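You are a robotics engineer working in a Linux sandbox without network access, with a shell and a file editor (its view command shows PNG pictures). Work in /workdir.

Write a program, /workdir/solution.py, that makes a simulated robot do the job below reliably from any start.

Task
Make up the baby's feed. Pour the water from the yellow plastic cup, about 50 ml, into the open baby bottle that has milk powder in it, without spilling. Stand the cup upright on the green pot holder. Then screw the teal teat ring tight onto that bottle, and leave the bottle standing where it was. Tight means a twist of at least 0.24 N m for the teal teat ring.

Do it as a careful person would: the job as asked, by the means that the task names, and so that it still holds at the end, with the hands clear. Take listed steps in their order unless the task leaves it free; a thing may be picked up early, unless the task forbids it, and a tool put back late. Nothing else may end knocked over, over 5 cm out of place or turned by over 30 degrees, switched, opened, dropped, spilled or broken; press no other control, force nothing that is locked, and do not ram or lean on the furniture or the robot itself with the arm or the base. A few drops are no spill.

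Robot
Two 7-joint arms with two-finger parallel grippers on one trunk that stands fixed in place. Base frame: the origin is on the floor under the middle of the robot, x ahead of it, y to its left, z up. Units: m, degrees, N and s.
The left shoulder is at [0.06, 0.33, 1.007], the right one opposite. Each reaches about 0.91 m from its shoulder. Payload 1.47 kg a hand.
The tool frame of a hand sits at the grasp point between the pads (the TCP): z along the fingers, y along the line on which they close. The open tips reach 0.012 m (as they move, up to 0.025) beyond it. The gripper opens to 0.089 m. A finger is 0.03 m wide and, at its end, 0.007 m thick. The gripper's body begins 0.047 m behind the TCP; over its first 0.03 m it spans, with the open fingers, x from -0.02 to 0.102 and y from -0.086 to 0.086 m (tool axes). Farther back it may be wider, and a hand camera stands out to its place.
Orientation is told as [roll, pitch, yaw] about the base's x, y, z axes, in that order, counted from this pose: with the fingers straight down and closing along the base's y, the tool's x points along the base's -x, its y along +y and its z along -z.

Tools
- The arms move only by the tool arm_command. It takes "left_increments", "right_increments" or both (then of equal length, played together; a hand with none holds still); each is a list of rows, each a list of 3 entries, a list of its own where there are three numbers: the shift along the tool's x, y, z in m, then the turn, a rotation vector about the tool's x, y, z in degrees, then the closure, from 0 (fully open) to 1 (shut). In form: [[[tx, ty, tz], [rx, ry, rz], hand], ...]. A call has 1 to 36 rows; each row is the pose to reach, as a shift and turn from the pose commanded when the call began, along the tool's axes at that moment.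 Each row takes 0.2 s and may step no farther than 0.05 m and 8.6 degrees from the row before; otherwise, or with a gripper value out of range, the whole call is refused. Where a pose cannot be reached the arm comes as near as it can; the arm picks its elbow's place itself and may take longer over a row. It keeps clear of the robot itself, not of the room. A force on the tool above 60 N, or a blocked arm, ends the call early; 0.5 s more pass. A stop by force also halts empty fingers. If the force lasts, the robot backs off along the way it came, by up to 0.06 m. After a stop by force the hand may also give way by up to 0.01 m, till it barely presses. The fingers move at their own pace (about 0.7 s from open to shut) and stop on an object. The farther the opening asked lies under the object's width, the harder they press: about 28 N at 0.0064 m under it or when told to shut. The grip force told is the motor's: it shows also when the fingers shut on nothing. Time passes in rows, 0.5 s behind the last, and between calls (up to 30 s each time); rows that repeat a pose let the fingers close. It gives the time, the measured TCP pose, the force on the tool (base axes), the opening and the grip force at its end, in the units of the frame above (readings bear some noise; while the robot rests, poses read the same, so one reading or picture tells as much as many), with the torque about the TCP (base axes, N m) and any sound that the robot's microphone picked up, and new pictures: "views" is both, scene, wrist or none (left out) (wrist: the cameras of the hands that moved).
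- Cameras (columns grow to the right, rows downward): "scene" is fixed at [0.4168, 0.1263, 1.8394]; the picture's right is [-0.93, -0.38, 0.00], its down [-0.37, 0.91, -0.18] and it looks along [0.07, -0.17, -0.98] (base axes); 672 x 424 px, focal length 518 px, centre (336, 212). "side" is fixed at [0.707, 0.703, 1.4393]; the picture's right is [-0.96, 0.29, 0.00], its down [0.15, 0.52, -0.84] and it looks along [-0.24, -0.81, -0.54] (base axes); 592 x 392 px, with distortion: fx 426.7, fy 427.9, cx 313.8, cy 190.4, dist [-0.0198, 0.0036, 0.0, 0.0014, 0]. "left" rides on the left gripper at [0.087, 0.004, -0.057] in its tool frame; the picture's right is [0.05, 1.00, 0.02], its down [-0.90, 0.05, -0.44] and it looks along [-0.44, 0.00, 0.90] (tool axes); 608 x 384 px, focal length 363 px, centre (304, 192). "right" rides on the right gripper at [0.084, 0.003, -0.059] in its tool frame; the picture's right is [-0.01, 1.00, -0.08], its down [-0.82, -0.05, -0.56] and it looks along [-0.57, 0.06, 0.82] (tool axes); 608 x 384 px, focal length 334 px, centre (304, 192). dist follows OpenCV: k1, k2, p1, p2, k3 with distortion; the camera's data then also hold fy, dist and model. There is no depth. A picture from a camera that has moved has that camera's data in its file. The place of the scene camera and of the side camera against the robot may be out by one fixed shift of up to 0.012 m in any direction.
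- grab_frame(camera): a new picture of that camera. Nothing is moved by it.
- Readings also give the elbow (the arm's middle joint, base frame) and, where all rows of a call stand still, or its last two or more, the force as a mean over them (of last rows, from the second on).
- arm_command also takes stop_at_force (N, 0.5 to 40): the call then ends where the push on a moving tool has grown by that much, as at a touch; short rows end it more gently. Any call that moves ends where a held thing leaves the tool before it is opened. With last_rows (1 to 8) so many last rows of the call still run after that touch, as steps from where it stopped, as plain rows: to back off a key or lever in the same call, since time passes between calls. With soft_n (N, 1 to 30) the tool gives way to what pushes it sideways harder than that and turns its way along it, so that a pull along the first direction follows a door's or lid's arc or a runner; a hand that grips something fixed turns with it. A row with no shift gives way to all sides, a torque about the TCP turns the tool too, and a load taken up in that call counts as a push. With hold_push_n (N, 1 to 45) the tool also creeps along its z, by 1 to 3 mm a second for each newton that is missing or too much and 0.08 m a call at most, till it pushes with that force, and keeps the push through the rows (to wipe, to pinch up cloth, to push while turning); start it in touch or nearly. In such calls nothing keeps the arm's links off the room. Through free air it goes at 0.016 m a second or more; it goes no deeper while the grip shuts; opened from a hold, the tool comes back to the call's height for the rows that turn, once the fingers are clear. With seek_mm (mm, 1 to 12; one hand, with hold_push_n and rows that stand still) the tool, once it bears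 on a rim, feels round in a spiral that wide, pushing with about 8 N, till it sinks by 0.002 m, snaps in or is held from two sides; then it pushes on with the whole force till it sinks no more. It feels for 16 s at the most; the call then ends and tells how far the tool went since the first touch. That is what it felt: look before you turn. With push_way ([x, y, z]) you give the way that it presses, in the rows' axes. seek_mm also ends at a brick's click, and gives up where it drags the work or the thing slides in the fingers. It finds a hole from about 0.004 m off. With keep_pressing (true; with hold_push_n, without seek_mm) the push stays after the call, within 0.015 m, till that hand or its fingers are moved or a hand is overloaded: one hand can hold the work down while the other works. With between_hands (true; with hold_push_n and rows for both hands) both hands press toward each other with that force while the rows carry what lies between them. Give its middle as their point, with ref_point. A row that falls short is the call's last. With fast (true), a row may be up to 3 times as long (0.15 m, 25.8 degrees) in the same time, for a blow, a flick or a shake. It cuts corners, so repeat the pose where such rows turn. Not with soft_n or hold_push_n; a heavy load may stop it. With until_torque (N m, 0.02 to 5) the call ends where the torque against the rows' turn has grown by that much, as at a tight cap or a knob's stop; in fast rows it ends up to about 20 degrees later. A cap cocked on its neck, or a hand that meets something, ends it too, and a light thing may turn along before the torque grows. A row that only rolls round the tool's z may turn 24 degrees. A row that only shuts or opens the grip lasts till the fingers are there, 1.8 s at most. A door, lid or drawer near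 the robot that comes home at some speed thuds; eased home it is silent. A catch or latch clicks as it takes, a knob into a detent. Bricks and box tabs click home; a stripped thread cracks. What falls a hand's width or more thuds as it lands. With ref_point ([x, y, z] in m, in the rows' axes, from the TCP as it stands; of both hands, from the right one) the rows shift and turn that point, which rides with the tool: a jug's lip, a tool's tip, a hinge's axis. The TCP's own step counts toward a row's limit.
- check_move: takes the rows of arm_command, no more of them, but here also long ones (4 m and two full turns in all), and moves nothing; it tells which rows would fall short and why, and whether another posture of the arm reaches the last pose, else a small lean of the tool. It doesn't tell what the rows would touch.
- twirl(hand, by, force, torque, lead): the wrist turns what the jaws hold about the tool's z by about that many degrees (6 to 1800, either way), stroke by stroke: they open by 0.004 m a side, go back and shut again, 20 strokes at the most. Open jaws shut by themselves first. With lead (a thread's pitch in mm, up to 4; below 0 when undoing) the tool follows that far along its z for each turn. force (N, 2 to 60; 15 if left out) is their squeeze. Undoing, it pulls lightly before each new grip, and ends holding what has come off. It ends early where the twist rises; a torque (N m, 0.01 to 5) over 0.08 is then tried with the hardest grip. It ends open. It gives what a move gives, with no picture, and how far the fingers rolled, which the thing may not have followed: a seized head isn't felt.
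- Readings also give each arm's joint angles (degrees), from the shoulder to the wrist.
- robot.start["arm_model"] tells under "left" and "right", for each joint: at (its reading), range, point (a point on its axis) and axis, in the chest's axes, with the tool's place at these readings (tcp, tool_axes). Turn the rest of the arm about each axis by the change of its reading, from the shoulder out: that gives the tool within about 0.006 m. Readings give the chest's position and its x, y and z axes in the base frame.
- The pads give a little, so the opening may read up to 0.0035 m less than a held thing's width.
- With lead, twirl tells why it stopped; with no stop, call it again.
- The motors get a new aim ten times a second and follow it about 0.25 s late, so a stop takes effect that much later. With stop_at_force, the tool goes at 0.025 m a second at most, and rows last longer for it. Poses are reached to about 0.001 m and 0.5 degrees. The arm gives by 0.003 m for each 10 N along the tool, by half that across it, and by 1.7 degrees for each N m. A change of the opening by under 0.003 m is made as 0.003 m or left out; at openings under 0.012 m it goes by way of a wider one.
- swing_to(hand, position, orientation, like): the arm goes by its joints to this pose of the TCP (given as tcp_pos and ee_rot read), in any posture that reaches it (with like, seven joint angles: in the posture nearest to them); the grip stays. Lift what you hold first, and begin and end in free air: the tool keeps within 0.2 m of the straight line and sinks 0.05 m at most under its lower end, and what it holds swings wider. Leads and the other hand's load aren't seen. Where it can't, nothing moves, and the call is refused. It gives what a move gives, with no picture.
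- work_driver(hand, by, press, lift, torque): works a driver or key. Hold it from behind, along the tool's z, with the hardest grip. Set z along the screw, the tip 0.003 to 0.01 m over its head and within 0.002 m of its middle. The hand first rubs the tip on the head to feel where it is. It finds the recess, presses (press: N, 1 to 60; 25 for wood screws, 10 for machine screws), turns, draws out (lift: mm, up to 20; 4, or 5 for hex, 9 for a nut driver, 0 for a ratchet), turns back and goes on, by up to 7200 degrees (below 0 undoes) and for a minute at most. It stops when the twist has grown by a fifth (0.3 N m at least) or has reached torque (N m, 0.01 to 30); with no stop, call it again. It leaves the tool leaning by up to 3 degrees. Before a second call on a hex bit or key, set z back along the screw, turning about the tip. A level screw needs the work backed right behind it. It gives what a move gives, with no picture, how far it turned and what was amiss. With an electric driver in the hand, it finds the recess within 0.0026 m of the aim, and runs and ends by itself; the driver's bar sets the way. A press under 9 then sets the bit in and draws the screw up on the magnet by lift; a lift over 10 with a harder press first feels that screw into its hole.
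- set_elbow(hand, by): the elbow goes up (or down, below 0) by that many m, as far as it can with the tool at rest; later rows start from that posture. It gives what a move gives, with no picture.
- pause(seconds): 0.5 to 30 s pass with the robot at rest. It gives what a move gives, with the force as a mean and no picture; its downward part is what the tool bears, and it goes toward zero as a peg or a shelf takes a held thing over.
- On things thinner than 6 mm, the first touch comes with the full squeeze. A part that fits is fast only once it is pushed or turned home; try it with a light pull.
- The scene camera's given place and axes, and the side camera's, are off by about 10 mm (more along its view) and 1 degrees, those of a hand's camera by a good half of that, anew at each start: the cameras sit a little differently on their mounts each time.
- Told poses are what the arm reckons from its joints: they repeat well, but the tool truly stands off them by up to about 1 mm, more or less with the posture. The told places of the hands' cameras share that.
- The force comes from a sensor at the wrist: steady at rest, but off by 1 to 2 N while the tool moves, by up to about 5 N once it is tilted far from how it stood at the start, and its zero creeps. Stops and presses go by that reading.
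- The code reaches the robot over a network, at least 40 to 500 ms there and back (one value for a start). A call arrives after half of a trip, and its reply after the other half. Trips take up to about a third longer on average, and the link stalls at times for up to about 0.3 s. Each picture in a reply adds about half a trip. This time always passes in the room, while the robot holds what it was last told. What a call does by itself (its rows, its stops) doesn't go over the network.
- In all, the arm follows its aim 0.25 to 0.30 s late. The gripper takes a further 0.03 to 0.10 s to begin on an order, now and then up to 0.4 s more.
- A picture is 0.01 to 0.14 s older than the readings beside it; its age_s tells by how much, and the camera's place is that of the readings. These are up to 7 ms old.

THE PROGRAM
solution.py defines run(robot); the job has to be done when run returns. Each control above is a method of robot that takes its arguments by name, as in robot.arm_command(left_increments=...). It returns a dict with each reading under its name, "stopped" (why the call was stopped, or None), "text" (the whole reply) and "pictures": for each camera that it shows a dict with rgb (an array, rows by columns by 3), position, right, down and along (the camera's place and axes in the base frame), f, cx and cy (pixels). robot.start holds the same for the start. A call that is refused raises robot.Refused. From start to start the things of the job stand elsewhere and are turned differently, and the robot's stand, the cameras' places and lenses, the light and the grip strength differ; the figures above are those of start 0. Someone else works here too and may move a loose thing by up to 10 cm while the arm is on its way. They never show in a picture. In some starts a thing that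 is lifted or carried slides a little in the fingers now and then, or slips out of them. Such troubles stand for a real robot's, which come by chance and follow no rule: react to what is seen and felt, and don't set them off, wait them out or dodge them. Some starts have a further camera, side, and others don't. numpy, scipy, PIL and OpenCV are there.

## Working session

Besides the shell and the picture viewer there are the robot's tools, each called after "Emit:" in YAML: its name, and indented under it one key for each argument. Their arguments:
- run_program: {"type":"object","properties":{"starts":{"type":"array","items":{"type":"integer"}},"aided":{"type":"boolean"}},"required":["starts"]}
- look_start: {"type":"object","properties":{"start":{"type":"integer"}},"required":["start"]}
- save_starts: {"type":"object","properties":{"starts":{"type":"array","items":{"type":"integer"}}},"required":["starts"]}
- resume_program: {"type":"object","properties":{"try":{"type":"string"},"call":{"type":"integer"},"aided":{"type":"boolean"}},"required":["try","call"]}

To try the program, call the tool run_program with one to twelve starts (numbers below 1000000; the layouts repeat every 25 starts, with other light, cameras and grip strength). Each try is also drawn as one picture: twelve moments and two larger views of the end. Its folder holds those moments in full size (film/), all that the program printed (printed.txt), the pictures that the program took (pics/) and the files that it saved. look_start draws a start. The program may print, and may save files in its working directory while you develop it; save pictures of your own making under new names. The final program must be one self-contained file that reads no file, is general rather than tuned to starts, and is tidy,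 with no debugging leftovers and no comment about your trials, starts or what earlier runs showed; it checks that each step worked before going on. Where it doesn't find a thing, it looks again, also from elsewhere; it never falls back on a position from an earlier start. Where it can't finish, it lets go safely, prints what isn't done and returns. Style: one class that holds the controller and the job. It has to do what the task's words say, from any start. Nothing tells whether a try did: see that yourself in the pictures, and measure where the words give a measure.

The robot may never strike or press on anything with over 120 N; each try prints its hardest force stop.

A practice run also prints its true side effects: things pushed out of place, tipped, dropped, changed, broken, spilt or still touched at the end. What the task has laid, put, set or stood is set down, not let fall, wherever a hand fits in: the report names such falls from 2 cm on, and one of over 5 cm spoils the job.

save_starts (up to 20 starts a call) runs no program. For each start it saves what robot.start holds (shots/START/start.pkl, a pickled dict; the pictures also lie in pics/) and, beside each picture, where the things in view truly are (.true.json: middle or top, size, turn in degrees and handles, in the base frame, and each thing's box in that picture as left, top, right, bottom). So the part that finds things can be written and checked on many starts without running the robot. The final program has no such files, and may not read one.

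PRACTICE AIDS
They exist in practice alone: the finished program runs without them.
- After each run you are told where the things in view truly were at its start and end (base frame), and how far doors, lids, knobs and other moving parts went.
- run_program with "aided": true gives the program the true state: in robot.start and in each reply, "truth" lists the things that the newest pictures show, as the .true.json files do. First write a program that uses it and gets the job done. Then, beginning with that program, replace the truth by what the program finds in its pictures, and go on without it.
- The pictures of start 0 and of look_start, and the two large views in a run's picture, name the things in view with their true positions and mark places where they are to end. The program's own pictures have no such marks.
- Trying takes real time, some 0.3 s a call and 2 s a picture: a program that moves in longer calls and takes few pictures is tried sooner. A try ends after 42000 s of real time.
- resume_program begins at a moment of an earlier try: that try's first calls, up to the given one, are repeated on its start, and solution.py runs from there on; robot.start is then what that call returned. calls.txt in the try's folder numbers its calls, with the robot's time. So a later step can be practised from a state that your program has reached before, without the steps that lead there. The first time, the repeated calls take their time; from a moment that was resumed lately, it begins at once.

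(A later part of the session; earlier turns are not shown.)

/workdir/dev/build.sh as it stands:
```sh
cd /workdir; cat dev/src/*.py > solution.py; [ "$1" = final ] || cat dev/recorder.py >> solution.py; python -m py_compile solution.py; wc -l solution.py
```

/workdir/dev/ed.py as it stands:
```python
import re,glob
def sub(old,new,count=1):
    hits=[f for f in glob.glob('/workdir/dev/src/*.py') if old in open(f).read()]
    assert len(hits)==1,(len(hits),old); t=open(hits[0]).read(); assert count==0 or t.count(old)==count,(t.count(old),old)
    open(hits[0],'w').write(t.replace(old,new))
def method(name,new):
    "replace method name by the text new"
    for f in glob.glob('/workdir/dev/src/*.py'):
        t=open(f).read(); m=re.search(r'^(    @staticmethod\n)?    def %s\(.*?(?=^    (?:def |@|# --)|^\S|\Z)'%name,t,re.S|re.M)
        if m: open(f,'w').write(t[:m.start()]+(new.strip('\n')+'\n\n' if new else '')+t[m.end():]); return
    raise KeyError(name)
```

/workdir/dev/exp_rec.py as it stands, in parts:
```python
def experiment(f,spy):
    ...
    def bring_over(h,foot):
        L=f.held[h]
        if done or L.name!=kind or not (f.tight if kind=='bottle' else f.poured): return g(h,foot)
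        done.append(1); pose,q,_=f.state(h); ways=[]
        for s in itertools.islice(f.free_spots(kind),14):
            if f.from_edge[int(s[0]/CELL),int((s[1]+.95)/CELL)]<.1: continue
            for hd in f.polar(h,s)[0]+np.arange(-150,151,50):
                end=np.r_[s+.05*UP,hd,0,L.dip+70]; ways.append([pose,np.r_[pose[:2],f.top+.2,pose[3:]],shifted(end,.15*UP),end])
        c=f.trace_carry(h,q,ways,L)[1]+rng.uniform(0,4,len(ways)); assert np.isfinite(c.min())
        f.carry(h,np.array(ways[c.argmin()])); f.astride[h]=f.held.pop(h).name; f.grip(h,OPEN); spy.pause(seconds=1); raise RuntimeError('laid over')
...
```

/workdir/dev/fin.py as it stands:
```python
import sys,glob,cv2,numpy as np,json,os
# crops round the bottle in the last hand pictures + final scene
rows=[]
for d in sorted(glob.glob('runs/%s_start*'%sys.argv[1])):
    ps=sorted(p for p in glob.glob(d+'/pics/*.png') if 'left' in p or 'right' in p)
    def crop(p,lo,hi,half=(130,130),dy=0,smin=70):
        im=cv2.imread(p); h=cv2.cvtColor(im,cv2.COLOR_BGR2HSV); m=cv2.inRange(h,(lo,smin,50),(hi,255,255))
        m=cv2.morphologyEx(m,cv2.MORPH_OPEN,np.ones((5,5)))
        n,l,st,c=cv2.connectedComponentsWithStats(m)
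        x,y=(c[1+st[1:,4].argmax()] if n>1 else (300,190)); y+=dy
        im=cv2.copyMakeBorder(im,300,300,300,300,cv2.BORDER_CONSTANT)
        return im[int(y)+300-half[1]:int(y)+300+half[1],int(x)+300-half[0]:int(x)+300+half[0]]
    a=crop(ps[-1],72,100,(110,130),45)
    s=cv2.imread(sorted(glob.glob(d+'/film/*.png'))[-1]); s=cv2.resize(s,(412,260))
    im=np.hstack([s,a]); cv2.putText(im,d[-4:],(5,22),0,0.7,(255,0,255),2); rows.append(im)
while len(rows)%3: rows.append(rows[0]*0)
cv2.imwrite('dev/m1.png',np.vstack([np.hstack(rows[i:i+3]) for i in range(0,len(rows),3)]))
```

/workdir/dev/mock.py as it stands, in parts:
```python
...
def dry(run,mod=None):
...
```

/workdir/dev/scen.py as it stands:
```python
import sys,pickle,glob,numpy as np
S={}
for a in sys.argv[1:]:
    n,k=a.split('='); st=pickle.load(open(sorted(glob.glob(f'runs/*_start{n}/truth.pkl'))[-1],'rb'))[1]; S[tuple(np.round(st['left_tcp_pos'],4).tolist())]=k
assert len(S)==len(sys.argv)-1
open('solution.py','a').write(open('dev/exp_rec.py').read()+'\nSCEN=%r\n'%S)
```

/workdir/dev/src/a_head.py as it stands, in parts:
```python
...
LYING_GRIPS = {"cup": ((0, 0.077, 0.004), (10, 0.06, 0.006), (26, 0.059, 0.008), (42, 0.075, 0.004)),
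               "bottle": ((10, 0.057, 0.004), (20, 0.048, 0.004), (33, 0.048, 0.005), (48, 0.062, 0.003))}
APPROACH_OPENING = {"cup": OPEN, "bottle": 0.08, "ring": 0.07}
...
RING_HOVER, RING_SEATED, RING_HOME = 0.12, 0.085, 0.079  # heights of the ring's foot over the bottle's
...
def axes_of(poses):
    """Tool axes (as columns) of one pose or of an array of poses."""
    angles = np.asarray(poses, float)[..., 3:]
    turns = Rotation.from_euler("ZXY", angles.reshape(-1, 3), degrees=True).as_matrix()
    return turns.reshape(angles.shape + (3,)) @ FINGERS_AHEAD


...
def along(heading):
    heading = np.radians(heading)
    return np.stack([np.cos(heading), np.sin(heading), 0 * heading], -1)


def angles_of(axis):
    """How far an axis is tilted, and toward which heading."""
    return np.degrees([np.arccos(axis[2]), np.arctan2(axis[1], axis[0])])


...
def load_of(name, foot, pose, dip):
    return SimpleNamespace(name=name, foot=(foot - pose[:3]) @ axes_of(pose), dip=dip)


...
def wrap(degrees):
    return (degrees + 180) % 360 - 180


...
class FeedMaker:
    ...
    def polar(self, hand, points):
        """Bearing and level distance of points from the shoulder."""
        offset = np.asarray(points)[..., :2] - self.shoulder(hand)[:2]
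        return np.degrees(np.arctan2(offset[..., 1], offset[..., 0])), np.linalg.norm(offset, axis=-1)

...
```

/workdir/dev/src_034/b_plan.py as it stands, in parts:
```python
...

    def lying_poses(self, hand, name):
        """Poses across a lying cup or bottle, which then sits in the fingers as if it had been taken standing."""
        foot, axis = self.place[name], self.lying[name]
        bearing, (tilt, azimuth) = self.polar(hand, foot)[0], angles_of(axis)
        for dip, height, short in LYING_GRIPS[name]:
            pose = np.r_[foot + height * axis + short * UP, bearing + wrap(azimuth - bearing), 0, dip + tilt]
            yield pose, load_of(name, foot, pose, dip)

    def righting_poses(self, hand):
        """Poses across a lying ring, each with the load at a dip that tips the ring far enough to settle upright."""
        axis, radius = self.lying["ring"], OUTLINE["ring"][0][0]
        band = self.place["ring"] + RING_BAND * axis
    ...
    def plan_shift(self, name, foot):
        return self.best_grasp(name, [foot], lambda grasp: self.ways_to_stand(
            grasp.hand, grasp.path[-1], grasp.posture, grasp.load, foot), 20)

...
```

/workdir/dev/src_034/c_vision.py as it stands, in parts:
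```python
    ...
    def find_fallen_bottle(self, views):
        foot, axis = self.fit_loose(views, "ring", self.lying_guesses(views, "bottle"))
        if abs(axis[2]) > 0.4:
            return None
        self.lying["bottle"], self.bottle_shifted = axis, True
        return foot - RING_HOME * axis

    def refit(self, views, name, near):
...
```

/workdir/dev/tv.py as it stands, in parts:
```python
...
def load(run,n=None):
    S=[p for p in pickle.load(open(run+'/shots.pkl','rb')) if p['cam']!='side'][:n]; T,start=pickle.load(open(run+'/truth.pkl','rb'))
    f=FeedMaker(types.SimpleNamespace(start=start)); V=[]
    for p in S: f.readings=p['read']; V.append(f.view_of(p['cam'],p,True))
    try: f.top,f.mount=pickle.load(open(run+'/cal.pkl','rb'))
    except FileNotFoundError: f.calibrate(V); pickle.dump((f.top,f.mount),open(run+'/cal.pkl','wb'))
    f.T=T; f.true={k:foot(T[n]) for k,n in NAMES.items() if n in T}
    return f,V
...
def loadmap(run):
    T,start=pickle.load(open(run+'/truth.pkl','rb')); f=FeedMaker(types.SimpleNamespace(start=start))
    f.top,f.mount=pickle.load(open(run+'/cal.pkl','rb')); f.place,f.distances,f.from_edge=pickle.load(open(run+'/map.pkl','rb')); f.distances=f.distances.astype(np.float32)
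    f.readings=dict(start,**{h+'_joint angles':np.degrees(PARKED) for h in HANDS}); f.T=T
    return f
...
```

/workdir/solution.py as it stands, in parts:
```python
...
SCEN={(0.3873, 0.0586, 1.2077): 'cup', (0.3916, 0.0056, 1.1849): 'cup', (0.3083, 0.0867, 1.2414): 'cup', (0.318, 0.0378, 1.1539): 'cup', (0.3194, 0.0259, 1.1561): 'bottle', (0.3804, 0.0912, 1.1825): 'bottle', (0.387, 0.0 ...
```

View /workdir/dev/m1.png

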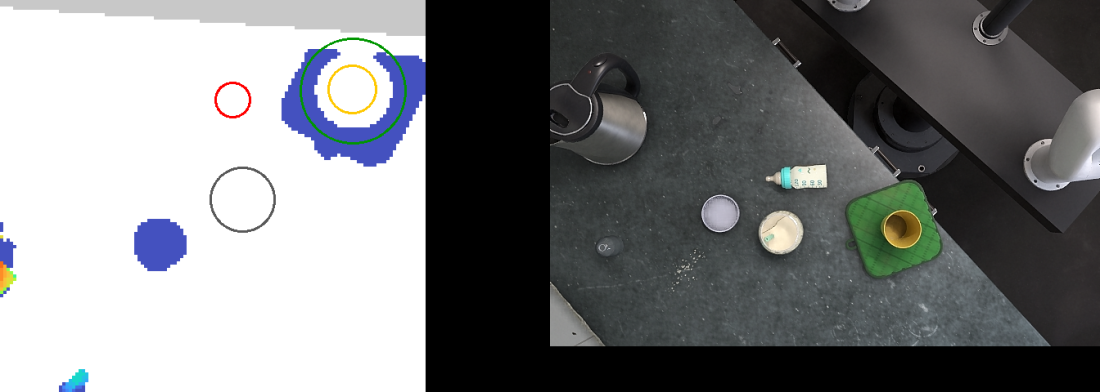

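```bash
cd /workdir && cat > dev/e1.py <<'E'
from ed import *
method('lying_poses','''
    def lying_poses(self, hand, name):
        """Poses across a lying cup or bottle, which then sits in the fingers as if it had been taken standing."""
        foot, axis = self.place[name], self.lying[name]
        bearing, (tilt, azimuth) = self.polar(hand, foot)[0], angles_of(axis)
        heading = bearing + wrap(azimuth - bearing)
        for (dip, height, short), roll in itertools.product(LYING_GRIPS[name], (0, 15, -15)):
            outward = axes_of([0, 0, 0, heading, roll, 0])[:, 0]
            pose = np.r_[foot + height * axis + short * outward, heading, roll, dip + tilt]
            yield pose, load_of(name, foot, pose, dip)
''')
sub('''"bottle": ((10, 0.057, 0.004), (20, 0.048, 0.004), (33, 0.048, 0.005), (48, 0.062, 0.003))}''','''"bottle": ((10, 0.057, 0.007), (20, 0.048, 0.007), (33, 0.048, 0.007), (48, 0.062, 0.007))}''')
sub('''        self.lying["bottle"], self.bottle_shifted = axis, True
        return foot - RING_HOME * axis
''','''        self.lying["bottle"], self.bottle_shifted = along(angles_of(axis)[1]), True
        return foot - RING_HOME * self.lying["bottle"]
''')
E
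(cd dev && python e1.py) && sh dev/build.sh; sed -i 's/s+.05\*UP,hd,0,L.dip+70/s+.064*UP,hd,0,L.dip+70/; s/; assert np.isfinite(c.min())/\n        if np.isinf(c.min()): over()/' dev/exp_rec.py; cat > dev/t1.py <<'E'
import sys; sys.path.insert(0,'dev')
from mock import *
f=loadmap('runs/034_start2022'); f.place,f.lying,d,home=pickle.load(open('dev/l22.pkl','rb')); f.distances=np.float32(d); f.tight=True
a=f.lying['bottle']; r=f.place['bottle']+RING_HOME*a; a=f.lying['bottle']=along(angles_of(a)[1]); f.place['bottle']=r-RING_HOME*a
w=f.plan_shift('bottle',home); print('2022',w and (w.hand,w.cost,w.path[-1,3:]))
exec(open('dev/exp_rec.py').read())
for run,kind in (('031_start2003','cup'),('031_start2021','cup'),('032_start2013','cup'),('032_start2020','cup'),('031_start2007','cup'),('031_start2002','bottle')):
    def mod(f):
        global SCEN; st=f.robot.start; SCEN={tuple(np.round(st['left_tcp_pos'],4).tolist()):kind}
        experiment(f,types.SimpleNamespace(start=st,log=lambda *a:0,pause=lambda **k:0))
    f=dry('runs/'+run,mod); print([f.aim[h].round(2) for h in f.astride])
E
export OMP_NUM_THREADS=1; (python dev/mock3.py cup; python dev/mock3.py bottle) > dev/mk1.txt 2>&1 & python dev/t1.py 2>&1 | grep -v -E "^(cup|bottle|The)" | sed 's/.*rise//' | cut -c1-100; wait; grep -E "^(cup|bottle)" dev/mk1.txt
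```

```text
1636 solution.py
2022 ('right', np.float64(3.6071738310075965), array([-44.1,  15. , 100. ]))
-0.44 FAIL laid over @['stand_cup', 'bring_over'] 59s 22calls cpu12
[array([  0.6,   0. ,   0.9, -15.8,   0. ,  96. ])]
-0.34 FAIL laid over @['stand_cup', 'bring_over'] 54s 21calls cpu12
[array([ 0.6, -0. ,  0.9, 15.8,  0. , 90. ])]
-0.34 FAIL laid over @['stand_cup', 'bring_over'] 56s 21calls cpu9
[array([ 0.6,  0.1,  0.9, 20.7,  0. , 90. ])]
Traceback (most recent call last):
  File "/workdir/dev/t1.py", line 11, in <module>
    f=dry('runs/'+run,mod); print([f.aim[h].round(2) for h in f.astride])
  File "/workdir/dev/mock.py", line 35, in dry
    try: f.work(); res='OK'
         ~~~~~~^^
  File "<string>", line 1545, in work
  File "<string>", line 1420, in stand_cup
  File "<string>", line 16, in bring_over
  File "<string>", line 4, in over
StopAsyncIteration
cup 61 80
bottle 70 80
```

```bash
cd /workdir && sed -i 's/shifted(end,.15\*UP),end\])/np.r_[s+.2*UP,f.polar(h,s)[0],0,80],shifted(end,.13*UP),end])/; s/np.arange(-150,151,50)/np.arange(-160,161,40)/' dev/exp_rec.py; cat > dev/t1.py <<'E'
import sys; sys.path.insert(0,'dev')
from mock import *
exec(open('dev/exp_rec.py').read())
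for a in sys.argv[1:]:
    n,kind=a.split('=')
    def mod(f):
        global SCEN; st=f.robot.start; SCEN={tuple(np.round(st['left_tcp_pos'],4).tolist()):kind}
        experiment(f,types.SimpleNamespace(start=st,log=lambda *a:0,pause=lambda **k:0))
    try: f=dry(glob.glob('runs/03[12]_start'+n)[0],mod); print('>',a,[f.aim[h].round(2) for h in f.astride])
    except StopAsyncIteration: print('>',a,'no')
E
export OMP_NUM_THREADS=1; python dev/t1.py 2003=cup 2021=cup 2013=cup 2020=cup 2002=bottle | grep '^>' & python dev/t1.py 2007=cup 2005=cup 2023=cup 2022=bottle | grep '^>'; wait
```

```text
> 2007=cup [array([   0.6,    0.1,    0.9, -109.2,    0. ,   90. ])]
> 2005=cup no
> 2023=cup [array([ 0.5, -0. ,  0.9,  1.9,  0. , 90. ])]
> 2022=bottle [array([ 0.5, -0.1,  0.9, 76.4,  0. , 90. ])]
> 2003=cup [array([  0.5,  -0.3,   0.9, 162.4,   0. ,  96. ])]
> 2021=cup [array([   0.5,   -0.1,    0.9, -159.8,    0. ,   90. ])]
> 2013=cup [array([   0.6,    0.2,    0.9, -135.4,    0. ,   90. ])]
> 2020=cup no
> 2002=bottle [array([   0.5,   -0. ,    0.9, -196.9,    0. ,  103. ])]
```

```bash
cd /workdir && sh dev/build.sh && python dev/scen.py 2003=cup 2021=cup 2013=cup 2007=cup 2023=cup 2002=bottle 2022=bottle && rm -rf dev/src_035 && cp -r dev/src dev/src_035
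```

```text
1636 solution.py
```

Emit:
run_program:
  starts: [2003,2021,2013,2007,2023,2002,2022]
  aided: true

```text
start 2003: the program ran to its end; ended at 287 s after 147 calls; force stops 0; side effects: none; picture: runs/035_start2003/film.png
truly, at the start (base frame, m): plastic cup middle [0.498, -0.25, 0.9], turned -68.0 degrees; baby bottle middle [0.561, -0.134, 0.896], turned -107.0 degrees; pot holder middle [0.704, 0.227, 0.856], turned -1.0 degrees; kettle switch middle [0.682, -0.404, 1.038], turned to 0.0 degrees (shut 0.0, open 12.0); teal teat ring middle [0.644, -0.219, 0.877], turned -121.0 degrees
truly, at the end (base frame, m): plastic cup middle [0.699, 0.218, 0.91], turned -86.0 degrees; baby bottle middle [0.561, -0.134, 0.896], turned -107.0 degrees; pot holder middle [0.704, 0.227, 0.856], turned -1.0 degrees
truly, parts that move: kettle switch turns from 0 (shut) to 12 (open) degrees: 0 at the start, 0 to 0 on the way, 0 at the end; kettle lid turns from 0 (shut) to 80 (open) degrees: -0 at the start, -0 to -0 on the way, -0 at the end
cup
Trouble: laid over
experiment over

start 2021: the program ran to its end; ended at 286 s after 146 calls; force stops 0; side effects: none; picture: runs/035_start2021/film.png
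truly, at the start (base frame, m): plastic cup middle [0.566, -0.104, 0.902], turned 159.0 degrees; baby bottle middle [0.497, -0.286, 0.898], turned -173.0 degrees; pot holder middle [0.722, 0.218, 0.858], turned -1.0 degrees; teal teat ring middle [0.589, -0.309, 0.879], turned -37.0 degrees
truly, at the end (base frame, m): plastic cup middle [0.715, 0.21, 0.912], turned 94.0 degrees; baby bottle middle [0.497, -0.286, 0.898], turned -173.0 degrees; pot holder middle [0.722, 0.218, 0.858], turned -1.0 degrees
truly, parts that move: kettle switch turns from 0 (shut) to 12 (open) degrees: 0 at the start, 0 to 0 on the way, 0 at the end; kettle lid turns from 0 (shut) to 80 (open) degrees: -0 at the start, -0 to -0 on the way, -0 at the end; right middle cupboard door turns from 0 (shut) to 92 (open) degrees: 0 at the start, 0 to 0 on the way, 0 at the end
cup
Trouble: laid over
experiment over

start 2013: the program ran to its end; ended at 320 s after 146 calls; force stops 0; side effects: none; picture: runs/035_start2013/film.png
truly, at the start (base frame, m): plastic cup middle [0.446, -0.17, 0.904], turned -58.0 degrees; baby bottle middle [0.491, -0.05, 0.9], turned -7.0 degrees; pot holder middle [0.428, 0.235, 0.86], turned -105.0 degrees
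truly, at the end (base frame, m): plastic cup middle [0.427, 0.227, 0.914], turned 157.0 degrees; baby bottle middle [0.491, -0.05, 0.9], turned -7.0 degrees; pot holder middle [0.428, 0.235, 0.86], turned -105.0 degrees
truly, parts that move: kettle switch turns from 0 (shut) to 12 (open) degrees: 0 at the start, 0 to 0 on the way, 0 at the end; kettle lid turns from 0 (shut) to 80 (open) degrees: -0 at the start, -0 to -0 on the way, -0 at the end
cup
Trouble: laid over
experiment over

start 2007: the program ran to its end; ended at 322 s after 148 calls; force stops 0; side effects: none; picture: runs/035_start2007/film.png
truly, at the start (base frame, m): plastic cup middle [0.58, 0.092, 0.897], turned -3.0 degrees; baby bottle middle [0.515, -0.113, 0.893], turned 31.0 degrees; pot holder middle [0.653, 0.254, 0.853], turned -82.0 degrees; teal teat ring middle [0.519, -0.199, 0.874], turned -112.0 degrees; kettle lid middle [0.679, -0.382, 1.032], turned to -0.0 degrees (shut 0.0, open 80.0)
truly, at the end (base frame, m): plastic cup middle [0.652, 0.253, 0.907], turned -95.0 degrees; baby bottle middle [0.515, -0.113, 0.893], turned 31.0 degrees; pot holder middle [0.653, 0.253, 0.853], turned -82.0 degrees; kettle switch middle [0.633, -0.479, 1.036], turned to 0.0 degrees (shut 0.0, open 12.0)
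truly, parts that move: kettle lid turns from 0 (shut) to 80 (open) degrees: -0 at the start, -0 to -0 on the way, -0 at the end; kettle switch turns from 0 (shut) to 12 (open) degrees: 0 at the start, 0 to 0 on the way, 0 at the end; left socket switch turns from -7 (shut) to 7 (open) degrees: -7 at the start, -7 to -7 on the way, -7 at the end; right socket switch turns from -7 (shut) to 7 (open) degrees: -7 at the start, -7 to -7 on the way, -7 at the end
cup
Trouble: laid over
experiment over

start 2023: the program ran to its end; ended at 283 s after 147 calls; force stops 0; side effects: none; picture: runs/035_start2023/film.png
truly, at the start (base frame, m): plastic cup middle [0.436, -0.04, 0.91], turned -99.0 degrees; baby bottle middle [0.484, -0.186, 0.906], turned 84.0 degrees; pot holder middle [0.54, 0.164, 0.865], turned 6.0 degrees; teal teat ring middle [0.588, -0.204, 0.887], turned -97.0 degrees
truly, at the end (base frame, m): plastic cup middle [0.538, 0.154, 0.92], turned 163.0 degrees; baby bottle middle [0.484, -0.186, 0.906], turned 84.0 degrees; pot holder middle [0.541, 0.164, 0.865], turned 6.0 degrees
truly, parts that move: kettle switch turns from 0 (shut) to 12 (open) degrees: 0 at the start, 0 to 0 on the way, 0 at the end; kettle lid turns from 0 (shut) to 80 (open) degrees: -0 at the start, -0 to -0 on the way, -0 at the end; left middle cupboard door turns from 0 (shut) to 92 (open) degrees: 0 at the start, 0 to 0 on the way, 0 at the end
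cup
Trouble: laid over
experiment over

start 2002: the program ran to its end; ended at 626 s after 285 calls; force stops 0; side effects: none; picture: runs/035_start2002/film.png
truly, at the start (base frame, m): plastic cup middle [0.573, -0.164, 0.903], turned 67.0 degrees; baby bottle middle [0.707, -0.244, 0.899], turned -10.0 degrees; pot holder middle [0.515, 0.212, 0.859], turned 83.0 degrees; kettle switch middle [0.612, -0.509, 1.041], turned to 0.0 degrees (shut 0.0, open 12.0); teal teat ring middle [0.598, -0.252, 0.88], turned -121.0 degrees
truly, at the end (base frame, m): plastic cup middle [0.524, 0.211, 0.913], turned 127.0 degrees; baby bottle middle [0.705, -0.245, 0.899], turned 67.0 degrees; pot holder middle [0.515, 0.212, 0.859], turned 83.0 degrees; kettle switch middle [0.612, -0.509, 1.041], turned to 0.0 degrees (shut 0.0, open 12.0)
truly, parts that move: kettle switch turns from 0 (shut) to 12 (open) degrees: 0 at the start, 0 to 0 on the way, 0 at the end; ceiling light switch turns from -7 (shut) to 7 (open) degrees: 7 at the start, 7 to 7 on the way, 7 at the end; kettle lid turns from 0 (shut) to 80 (open) degrees: -0 at the start, -0 to -0 on the way, -0 at the end; right middle cupboard door turns from 0 (shut) to 92 (open) degrees: 0 at the start, 0 to 0 on the way, 0 at the end
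bottle
The ring is tight at 0.42 N m after 790 degrees.
Trouble: laid over
The feed is made up.

start 2022: the program ran to its end; ended at 594 s after 287 calls; force stops 0; side effects: none; picture: runs/035_start2022/film.png
truly, at the start (base frame, m): plastic cup middle [0.475, -0.078, 0.895], turned 2.0 degrees; baby bottle middle [0.693, -0.249, 0.891], turned 159.0 degrees; pot holder middle [0.439, 0.144, 0.85], turned -118.0 degrees; teal teat ring middle [0.508, -0.176, 0.872], turned -108.0 degrees; milk powder jar middle [0.607, -0.033, 0.892], turned -105.0 degrees; kettle switch middle [0.591, -0.486, 1.033], turned to 0.0 degrees (shut 0.0, open 12.0); measuring scoop middle [0.626, -0.041, 0.885], turned 164.0 degrees
truly, at the end (base frame, m): plastic cup middle [0.438, 0.139, 0.905], turned -21.0 degrees; baby bottle middle [0.692, -0.248, 0.891], turned -163.0 degrees; pot holder middle [0.439, 0.144, 0.85], turned -118.0 degrees; kettle switch middle [0.591, -0.486, 1.033], turned to 0.0 degrees (shut 0.0, open 12.0)
truly, parts that move: kettle switch turns from 0 (shut) to 12 (open) degrees: 0 at the start, 0 to 0 on the way, 0 at the end; kettle lid turns from 0 (shut) to 80 (open) degrees: -0 at the start, -0 to -0 on the way, -0 at the end; right middle cupboard door turns from 0 (shut) to 92 (open) degrees: 0 at the start, 0 to 0 on the way, 0 at the end
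bottle
The ring is tight at 0.43 N m after 793 degrees.
Trouble: laid over
The feed is made up.
```

```bash
cd /workdir && for d in runs/035*; do echo "${d: -4} $(grep -A3 'LYING {.[cb]' $d/log.txt | grep -E 'LYING|grasp call' | cut -d' ' -f2- | sed 's/array//g; s/call.*pic [0-9]*//' | cut -c1-62 | tr '\n' ' ')"; done; sh dev/build.sh final; awk 'length>120' solution.py; grep -c -E "pickle|truth|experiment" solution.py; md5sum solution.py; python - <<'E'
import re
s=open('/workdir/solution.py').read()
for n in sorted(set(re.findall(r'\b[A-Z][A-Z_]{2,}\b',s))|set(re.findall(r'def (\w+)',s))):
    if len(re.findall(r'\b'+n+r'\b',s))<2 and 'cv2.'+n not in s: print('unused',n)
E
```

```text
2002 LYING {'bottle': (([ 90. , 165.2]), ([-1.2,  1.8, -2.2]))} grasp  bottle right 1.9 [165.2   0.  110. ] [  43   14   -5  1 
2003 LYING {'cup': (([ 84.1, 164.3]), ([-1.1,  0.9, -0.1]))} grasp  cup right 2.3 [164.3   0.  110.1] [   5   -6    0  144  
2007 LYING {'cup': (([  85.6, -105.6]), ([-0.3,  1. ,  1.1])), 'rin grasp  cup left 2.3 [-105.6    0.    85.6] [ 28  25   1  96    
2013 LYING {'cup': (([  85.6, -136. ]), ([ 0.7, -1.5, -0.5]))} grasp  cup left 1.5 [-136.    15.   111.6] [ 31  12  -7 121 -2 
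2021 LYING {'cup': (([  85.1, -160.2]), ([-0.7,  0.6, -0.4]))} grasp  cup left 1.7 [-160.2   15.   111.1] [ 51  19  -7 112 -2 
2022 LYING {'bottle': (([90. , 76.5]), ([ 0.1,  0.2, -1.3]))} grasp  bottle left 4.4 [ 76.5 -15.  100. ] [ 40  14   1 121    
2023 LYING {'cup': (([  85.2, -120.7]), ([ 0. , -0.4,  0.4]))} grasp  cup left 1.9 [-120.7   15.    85.2] [   0   -6    1  13 
1581 solution.py
0
461661a9afa36f2688fc83d00918f6b6  solution.py
unused __init__
```

Emit:
run_program:
  starts: [4009,4010,4011,4012,4013,4014,4015,4016,4017,4018]
  aided: false

```text
start 4009: the program ran to its end; ended at 482 s after 222 calls; force stops 0; side effects: none; picture: runs/036_start4009/film.png
truly, at the start (base frame, m): plastic cup middle [0.519, 0.064, 0.909], turned -69.0 degrees; baby bottle middle [0.812, -0.097, 0.905], turned -67.0 degrees; pot holder middle [0.792, 0.264, 0.864], turned -70.0 degrees; kettle switch middle [0.669, -0.297, 1.047], turned to 0.0 degrees (shut 0.0, open 12.0); milk powder jar middle [0.678, 0.084, 0.906], turned -50.0 degrees
truly, at the end (base frame, m): plastic cup middle [0.794, 0.264, 0.919], turned -74.0 degrees; baby bottle middle [0.811, -0.097, 0.905], turned -65.0 degrees; pot holder middle [0.792, 0.264, 0.864], turned -70.0 degrees
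truly, parts that move: kettle switch turns from 0 (shut) to 12 (open) degrees: 0 at the start, 0 to 0 on the way, 0 at the end; left socket switch turns from -7 (shut) to 7 (open) degrees: -7 at the start, -7 to -7 on the way, -7 at the end; right socket switch turns from -7 (shut) to 7 (open) degrees: -7 at the start, -7 to -7 on the way, -7 at the end; kettle lid turns from 0 (shut) to 80 (open) degrees: -0 at the start, -0 to -0 on the way, -0 at the end
The ring is tight at 0.42 N m after 790 degrees.
The feed is made up.

start 4010: the program ran to its end; ended at 494 s after 236 calls; force stops 0; side effects: none; picture: runs/036_start4010/film.png
truly, at the start (base frame, m): plastic cup middle [0.612, -0.03, 0.901], turned 100.0 degrees; baby bottle middle [0.885, -0.032, 0.897], turned 25.0 degrees; pot holder middle [0.804, 0.276, 0.857], turned -54.0 degrees
truly, at the end (base frame, m): plastic cup middle [0.804, 0.277, 0.911], turned 98.0 degrees; baby bottle middle [0.885, -0.031, 0.897], turned 25.0 degrees; pot holder middle [0.805, 0.276, 0.856], turned -54.0 degrees
truly, parts that move: sink light switch turns from -7 (shut) to 7 (open) degrees: -7 at the start, -7 to -7 on the way, -7 at the end; ceiling light switch turns from -7 (shut) to 7 (open) degrees: 7 at the start, 7 to 7 on the way, 7 at the end; left socket switch turns from -7 (shut) to 7 (open) degrees: -7 at the start, -7 to -7 on the way, -7 at the end; right socket switch turns from -7 (shut) to 7 (open) degrees: -7 at the start, -7 to -7 on the way, -7 at the end; kettle switch turns from 0 (shut) to 12 (open) degrees: 0 at the start, 0 to 0 on the way, 0 at the end; kettle lid turns from 0 (shut) to 80 (open) degrees: -0 at the start, -0 to -0 on the way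, -0 at the end; right middle cupboard door turns from 0 (shut) to 92 (open) degrees: 0 at the start, 0 to 0 on the way, 0 at the end
The ring is tight at 0.45 N m after 790 degrees.
The feed is made up.

start 4011: the program ran to its end; ended at 385 s after 189 calls; force stops 0; side effects: none; picture: runs/036_start4011/film.png
truly, at the start (base frame, m): plastic cup middle [0.496, -0.015, 0.89], turned 145.0 degrees; baby bottle middle [0.574, -0.157, 0.886], turned 33.0 degrees; pot holder middle [0.635, 0.223, 0.846], turned -83.0 degrees
truly, at the end (base frame, m): plastic cup middle [0.629, 0.22, 0.901], turned 144.0 degrees; baby bottle middle [0.574, -0.156, 0.886], turned 32.0 degrees; pot holder middle [0.636, 0.223, 0.846], turned -83.0 degrees
truly, parts that move: kettle switch turns from 0 (shut) to 12 (open) degrees: 0 at the start, 0 to 0 on the way, 0 at the end; kettle lid turns from 0 (shut) to 80 (open) degrees: -0 at the start, -0 to -0 on the way, -0 at the end
The ring is tight at 0.44 N m after 791 degrees.
The feed is made up.

start 4012: the program ran to its end; ended at 423 s after 189 calls; force stops 0; side effects: none; picture: runs/036_start4012/film.png
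truly, at the start (base frame, m): plastic cup middle [0.582, 0.034, 0.891], turned -40.0 degrees; baby bottle middle [0.471, -0.149, 0.887], turned 51.0 degrees; pot holder middle [0.645, 0.228, 0.847], turned 10.0 degrees; teal teat ring middle [0.498, -0.219, 0.868], turned -52.0 degrees
truly, at the end (base frame, m): plastic cup middle [0.646, 0.229, 0.901], turned -34.0 degrees; baby bottle middle [0.469, -0.149, 0.887], turned 49.0 degrees; pot holder middle [0.645, 0.228, 0.847], turned 10.0 degrees; kettle switch middle [0.631, -0.491, 1.03], turned to 0.0 degrees (shut 0.0, open 12.0)
truly, parts that move: kettle switch turns from 0 (shut) to 12 (open) degrees: 0 at the start, 0 to 0 on the way, 0 at the end; right socket switch turns from -7 (shut) to 7 (open) degrees: -7 at the start, -7 to -7 on the way, -7 at the end; kettle lid turns from 0 (shut) to 80 (open) degrees: -0 at the start, -0 to -0 on the way, -0 at the end; right middle cupboard door turns from 0 (shut) to 92 (open) degrees: 0 at the start, 0 to 0 on the way, 0 at the end
The ring is tight at 0.42 N m after 786 degrees.
The feed is made up.

start 4013: the program ran to its end; ended at 393 s after 189 calls; force stops 0; side effects: none; picture: runs/036_start4013/film.png
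truly, at the start (base frame, m): plastic cup middle [0.446, -0.17, 0.904], turned -58.0 degrees; baby bottle middle [0.491, -0.05, 0.9], turned -7.0 degrees; pot holder middle [0.428, 0.235, 0.86], turned -105.0 degrees
truly, at the end (base frame, m): plastic cup middle [0.43, 0.229, 0.914], turned -6.0 degrees; baby bottle middle [0.49, -0.05, 0.9], turned -7.0 degrees; pot holder middle [0.428, 0.235, 0.86], turned -105.0 degrees
truly, parts that move: kettle switch turns from 0 (shut) to 12 (open) degrees: 0 at the start, 0 to 0 on the way, 0 at the end; kettle lid turns from 0 (shut) to 80 (open) degrees: -0 at the start, -0 to -0 on the way, -0 at the end
The ring is tight at 0.44 N m after 791 degrees.
The feed is made up.

start 4014: the program ran to its end; ended at 592 s after 303 calls; force stops 0; side effects: none; picture: runs/036_start4014/film.png
truly, at the start (base frame, m): plastic cup middle [0.416, 0.033, 0.903], turned 119.0 degrees; baby bottle middle [0.815, -0.042, 0.899], turned -40.0 degrees; pot holder middle [0.607, 0.288, 0.859], turned 120.0 degrees; teal teat ring middle [0.441, -0.2, 0.88], turned -81.0 degrees
truly, at the end (base frame, m): plastic cup middle [0.609, 0.28, 0.913], turned 115.0 degrees; baby bottle middle [0.812, -0.042, 0.899], turned -46.0 degrees; pot holder middle [0.607, 0.288, 0.859], turned 120.0 degrees
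truly, parts that move: ceiling light switch turns from -7 (shut) to 7 (open) degrees: 7 at the start, 7 to 7 on the way, 7 at the end; sink light switch turns from -7 (shut) to 7 (open) degrees: -7 at the start, -7 to -7 on the way, -7 at the end; left socket switch turns from -7 (shut) to 7 (open) degrees: -7 at the start, -7 to -7 on the way, -7 at the end; right socket switch turns from -7 (shut) to 7 (open) degrees: -7 at the start, -7 to -7 on the way, -7 at the end; kettle lid turns from 0 (shut) to 80 (open) degrees: -0 at the start, -0 to -0 on the way, -0 at the end; kettle switch turns from 0 (shut) to 12 (open) degrees: 0 at the start, 0 to 0 on the way, 0 at the end
Trouble: the ring slipped out of the right hand
The ring is tight at 0.45 N m after 794 degrees.
The feed is made up.

start 4015: the program ran to its end; ended at 430 s after 230 calls; force stops 0; side effects: none; picture: runs/036_start4015/film.png
truly, at the start (base frame, m): plastic cup middle [0.575, -0.001, 0.901], turned -121.0 degrees; baby bottle middle [0.821, 0.093, 0.897], turned 50.0 degrees; pot holder middle [0.496, 0.326, 0.856], turned 121.0 degrees; kettle switch middle [0.619, -0.33, 1.039], turned to 0.0 degrees (shut 0.0, open 12.0); teal teat ring middle [0.596, -0.179, 0.878], turned -49.0 degrees
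truly, at the end (base frame, m): plastic cup middle [0.493, 0.325, 0.91], turned -112.0 degrees; baby bottle middle [0.821, 0.093, 0.897], turned 53.0 degrees; pot holder middle [0.496, 0.326, 0.856], turned 121.0 degrees
truly, parts that move: kettle switch turns from 0 (shut) to 12 (open) degrees: 0 at the start, 0 to 0 on the way, 0 at the end; ceiling light switch turns from -7 (shut) to 7 (open) degrees: 7 at the start, 7 to 7 on the way, 7 at the end; sink light switch turns from -7 (shut) to 7 (open) degrees: -7 at the start, -7 to -7 on the way, -7 at the end; left socket switch turns from -7 (shut) to 7 (open) degrees: -7 at the start, -7 to -7 on the way, -7 at the end; right socket switch turns from -7 (shut) to 7 (open) degrees: -7 at the start, -7 to -7 on the way, -7 at the end; kettle lid turns from 0 (shut) to 80 (open) degrees: -0 at the start, -0 to -0 on the way, -0 at the end
The ring is tight at 0.57 N m after 798 degrees.
The feed is made up.

start 4016: the program ran to its end; ended at 446 s after 193 calls; force stops 0; side effects: none; picture: runs/036_start4016/film.png
truly, at the start (base frame, m): plastic cup middle [0.474, 0.034, 0.892], turned 5.0 degrees; baby bottle middle [0.536, -0.178, 0.888], turned 60.0 degrees; pot holder middle [0.517, 0.228, 0.848], turned -88.0 degrees
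truly, at the end (base frame, m): plastic cup middle [0.509, 0.221, 0.902], turned 15.0 degrees; baby bottle middle [0.536, -0.18, 0.888], turned 59.0 degrees; pot holder middle [0.517, 0.228, 0.848], turned -88.0 degrees
truly, parts that move: kettle lid turns from 0 (shut) to 80 (open) degrees: -0 at the start, -0 to -0 on the way, -0 at the end; kettle switch turns from 0 (shut) to 12 (open) degrees: 0 at the start, 0 to 0 on the way, 0 at the end
The ring is tight at 0.43 N m after 791 degrees.
The feed is made up.

start 4017: the program ran to its end; ended at 461 s after 231 calls; force stops 0; side effects: none; picture: runs/036_start4017/film.png
truly, at the start (base frame, m): plastic cup middle [0.51, 0.127, 0.896], turned -128.0 degrees; baby bottle middle [0.914, -0.152, 0.892], turned -130.0 degrees; pot holder middle [0.727, 0.338, 0.851], turned 95.0 degrees
truly, at the end (base frame, m): plastic cup middle [0.73, 0.329, 0.906], turned -133.0 degrees; baby bottle middle [0.913, -0.152, 0.892], turned -131.0 degrees; pot holder middle [0.728, 0.338, 0.851], turned 96.0 degrees
truly, parts that move: ceiling light switch turns from -7 (shut) to 7 (open) degrees: 7 at the start, 7 to 7 on the way, 7 at the end; sink light switch turns from -7 (shut) to 7 (open) degrees: -7 at the start, -7 to -7 on the way, -7 at the end; left socket switch turns from -7 (shut) to 7 (open) degrees: -7 at the start, -7 to -7 on the way, -7 at the end; right socket switch turns from -7 (shut) to 7 (open) degrees: -7 at the start, -7 to -7 on the way, -7 at the end; kettle switch turns from 0 (shut) to 12 (open) degrees: 0 at the start, 0 to 0 on the way, 0 at the end; kettle lid turns from 0 (shut) to 80 (open) degrees: -0 at the start, -0 to -0 on the way, -0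 at the end
The ring is tight at 0.45 N m after 793 degrees.
The feed is made up.

start 4018: the program ran to its end; ended at 462 s after 227 calls; force stops 0; side effects: none; picture: runs/036_start4018/film.png
truly, at the start (base frame, m): plastic cup middle [0.487, -0.319, 0.892], turned 70.0 degrees; baby bottle middle [0.711, -0.562, 0.888], turned 79.0 degrees; pot holder middle [0.608, -0.127, 0.847], turned -109.0 degrees; kettle switch middle [0.277, -0.694, 1.03], turned to 0.0 degrees (shut 0.0, open 12.0); kettle lid middle [0.384, -0.689, 1.026], turned to -0.0 degrees (shut 0.0, open 80.0); teal teat ring middle [0.321, -0.524, 0.869], turned -141.0 degrees; jar lid middle [0.478, -0.46, 0.849], turned -174.0 degrees; electric kettle middle [0.357, -0.69, 0.938], turned -177.0 degrees; milk powder jar middle [0.587, -0.377, 0.889], turned 180.0 degrees; measuring scoop middle [0.584, -0.398, 0.882], turned 89.0 degrees
truly, at the end (base frame, m): plastic cup middle [0.609, -0.127, 0.902], turned 40.0 degrees; baby bottle middle [0.711, -0.56, 0.888], turned 77.0 degrees; pot holder middle [0.608, -0.127, 0.847], turned -109.0 degrees; kettle switch middle [0.277, -0.694, 1.03], turned to 0.0 degrees (shut 0.0, open 12.0); kettle lid middle [0.384, -0.689, 1.026], turned to -0.0 degrees (shut 0.0, open 80.0); electric kettle middle [0.357, -0.69, 0.938], turned -177.0 degrees
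truly, parts that move: kettle switch turns from 0 (shut) to 12 (open) degrees: 0 at the start, 0 to 0 on the way, 0 at the end; kettle lid turns from 0 (shut) to 80 (open) degrees: -0 at the start, -0 to -0 on the way, -0 at the end; right socket switch turns from -7 (shut) to 7 (open) degrees: -7 at the start, -7 to -7 on the way, -7 at the end; left socket switch turns from -7 (shut) to 7 (open) degrees: -7 at the start, -7 to -7 on the way, -7 at the end; sink light switch turns from -7 (shut) to 7 (open) degrees: -7 at the start, -7 to -7 on the way, -7 at the end; ceiling light switch turns from -7 (shut) to 7 (open) degrees: 7 at the start, 7 to 7 on the way, 7 at the end; right middle cupboard door turns from 0 (shut) to 92 (open) degrees: 0 at the start, 0 to 0 on the way, 0 at the end
The ring is tight at 0.44 N m after 792 degrees.
The feed is made up.
```

```bash
cd /workdir && md5sum solution.py && wc -l solution.py && python dev/fin.py 036; ls runs | tail -15; grep -n LYING runs/035_start2007/log.txt | head
```

```text
461661a9afa36f2688fc83d00918f6b6  solution.py
1581 solution.py
035_start2007
035_start2013
035_start2021
035_start2022
035_start2023
036_start4009
036_start4010
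036_start4011
036_start4012
036_start4013
036_start4014
036_start4015
036_start4016
036_start4017
036_start4018
3:68 LYING {}
20:244 LYING {'cup': (array([  85.6, -105.6]), array([-0.3,  1. ,  1.1])), 'ring': (array([ 30.5, 102. ]), array([-3.6, 10.2, -1.1]))}
```

View /workdir/dev/m1.png

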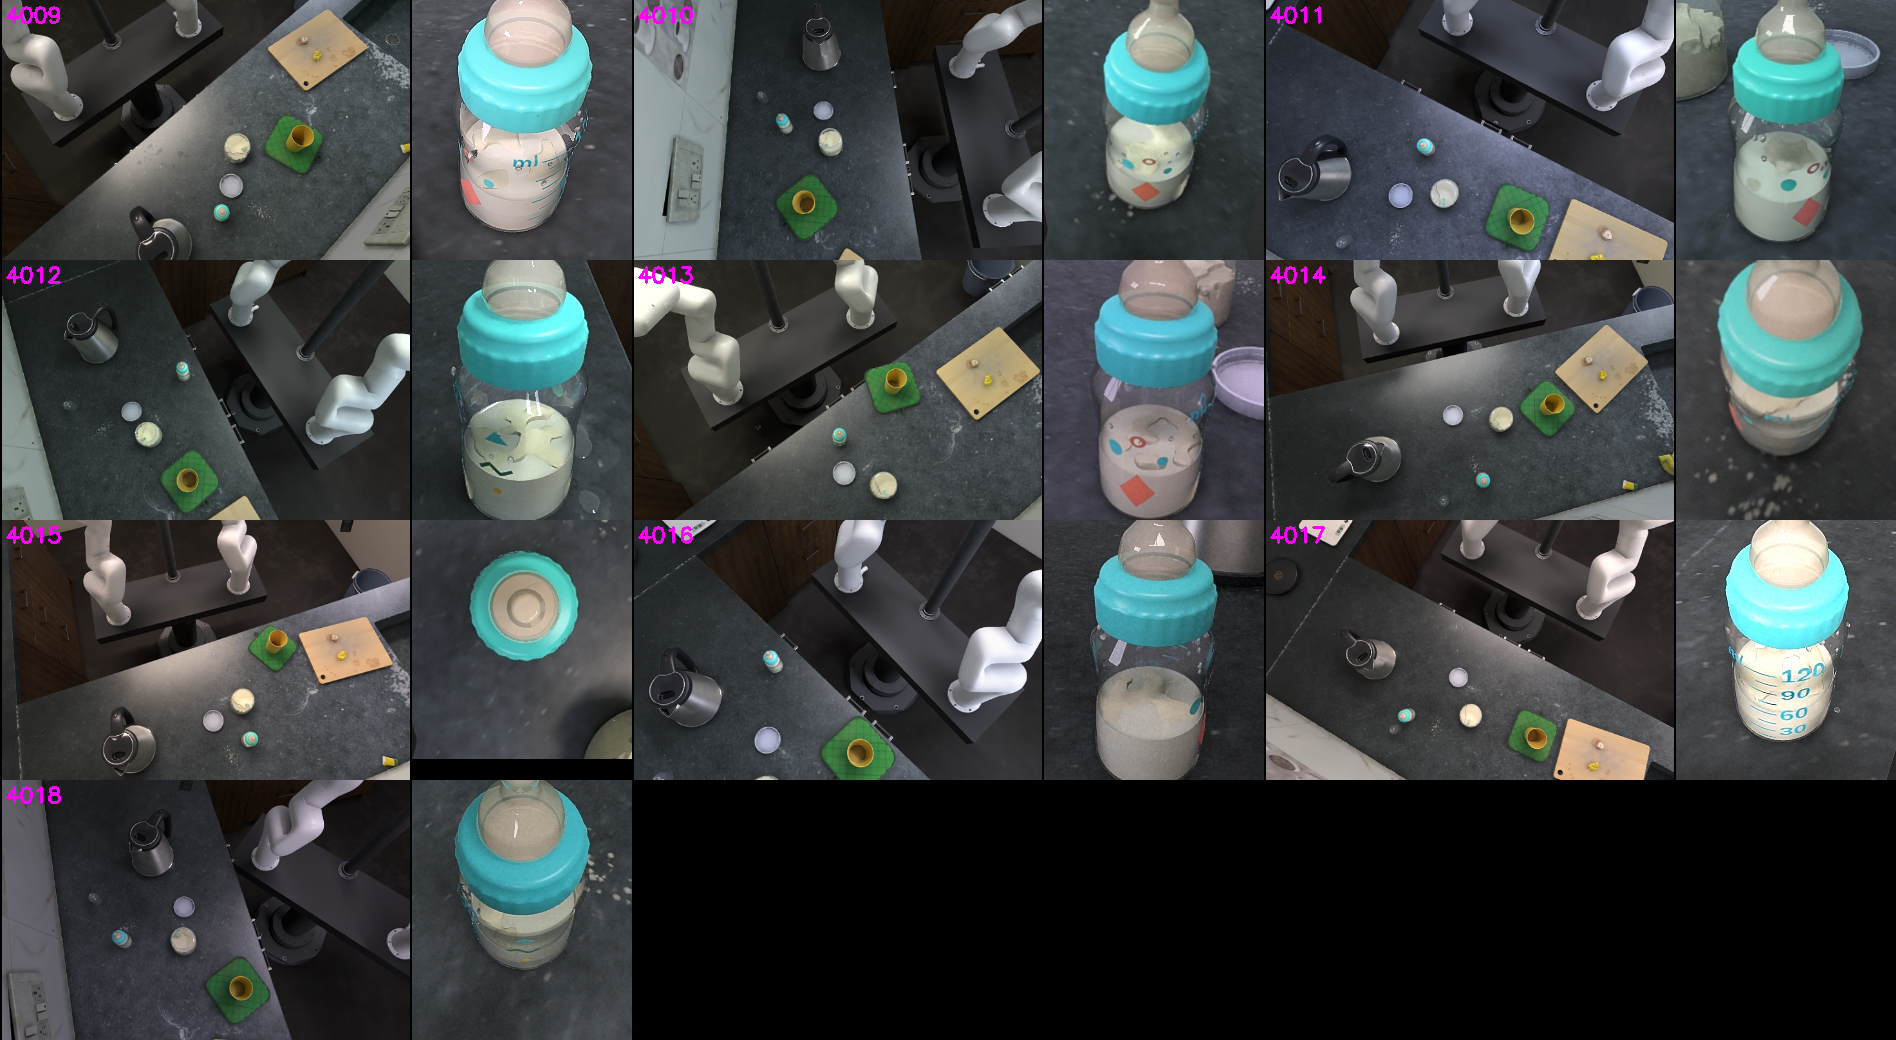

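```bash
cd /workdir && cat runs/035_start2007/log.txt | cut -c1-220 | head -70; cat runs/035_start2007/printed.txt | head -30
```

```text
0 SCENARIO cup
68   map_obstacles top 0.8460 0.847 mat [651 253] [-1.9 -0.4] cup [578  92] [-1.   0.7] bottle [ 513 -112] [-1.1  0.8] jar [770  25] [-5.  3.] ring [ 517 -198] [-1.7  0.2]
68 LYING {}
68 grasp call 41 pic 19 cup left 1.0 [20.4  0.  20. ] [ 47  16  -6 126 -99  56 141]
105   refit cup pic 19 [ 0.7 -0.9] err [-0.3 -0.2] q0.00
107   refit cup pic 20 [0.7 0. ] err [ 0.4 -0.2] q0.00
107   refit cup pic 20 [-0.2  0. ] err [ 0.2 -0.2] q0.00
113   grasp w67.2
120   refit bottle pic 22 [-0.1  0.4] err [-1.2  1.2] q0.00
123 empty_cup call 55 pic 23 [15.8  1.   7.5]
123   update_load cup [-51.6   0.   27.5] dip20.4 q0.0 w67.2 err [ 1.1 -0.1 -1.7] tilt 0.7/0
129   update_load cup [-51.7   0.2  26.9] dip20.0 q0.0 w67.2 err [ 0.   1.3 -1.6] tilt 44.9/45
134   update_load cup [-51.8   0.5  27.2] dip20.1 q0.0 w67.2 err [ 0.8  1.8 -1.8] tilt 55.9/56
134   water_share 0.16
150   update_load cup [-51.8   0.6  27.5] dip20.3 q0.0 w67.2 err [ 0.9  1.5 -1.6] tilt 56.1/56
150   water_share 0.00
156   update_load cup [-51.5   0.4  27.5] dip20.4 q0.0 w67.2 err [ 1.1 -0.4 -2.1] tilt 0.0/0
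173 clear_hands call 74 pic 28
244   map_obstacles top 0.8482 0.847 mat [651 254] [-1.2  0.5] cup [582 101] [13.1 49.1] bottle [ 514 -111] [-0.5  1.2] jar [775  25] [0. 3.] ring [ 518 -202] [-0.7 -3.2]
244 LYING {'cup': (array([  85.6, -105.6]), array([-0.3,  1. ,  1.1])), 'ring': (array([ 30.5, 102. ]), array([-3.6, 10.2, -1.1]))}
244 grasp call 120 pic 48 cup left 2.3 [-105.6    0.    85.6] [ 28  25   1  96   4  56 -78]
267   refit cup pic 48 [0.1 0.1] err [13.2 49.1] q0.00
269   refit cup pic 49 [ 0.1 -0.2] err [13.3 49. ] q0.00
269   refit cup pic 49 [-0.1  0. ] err [13.3 49. ] q0.00
275   grasp w72.4
291 SWING OFF right [ 44.7 -28.   -0.  130.9   0.1  -4.9  -0.1] [3.3, -22.4, 18.9, 107.3, -110.1, -26.2, 116.3]
296   refit mat pic 51 [-0.6 -1.1] err [-1.7 -0.6] q0.00
304   update_load cup [-78.1  -0.3   4.7] dip0.7 q0.0 w72.4 err [-0.1  1.8  0.6] tilt 0.6/1
311   touch_down -2.4
317   refit cup pic 53 [-0.7  2.7] err [-1.4  3.1] q0.00
322 end real 821
cup
Trouble: laid over
experiment over
```

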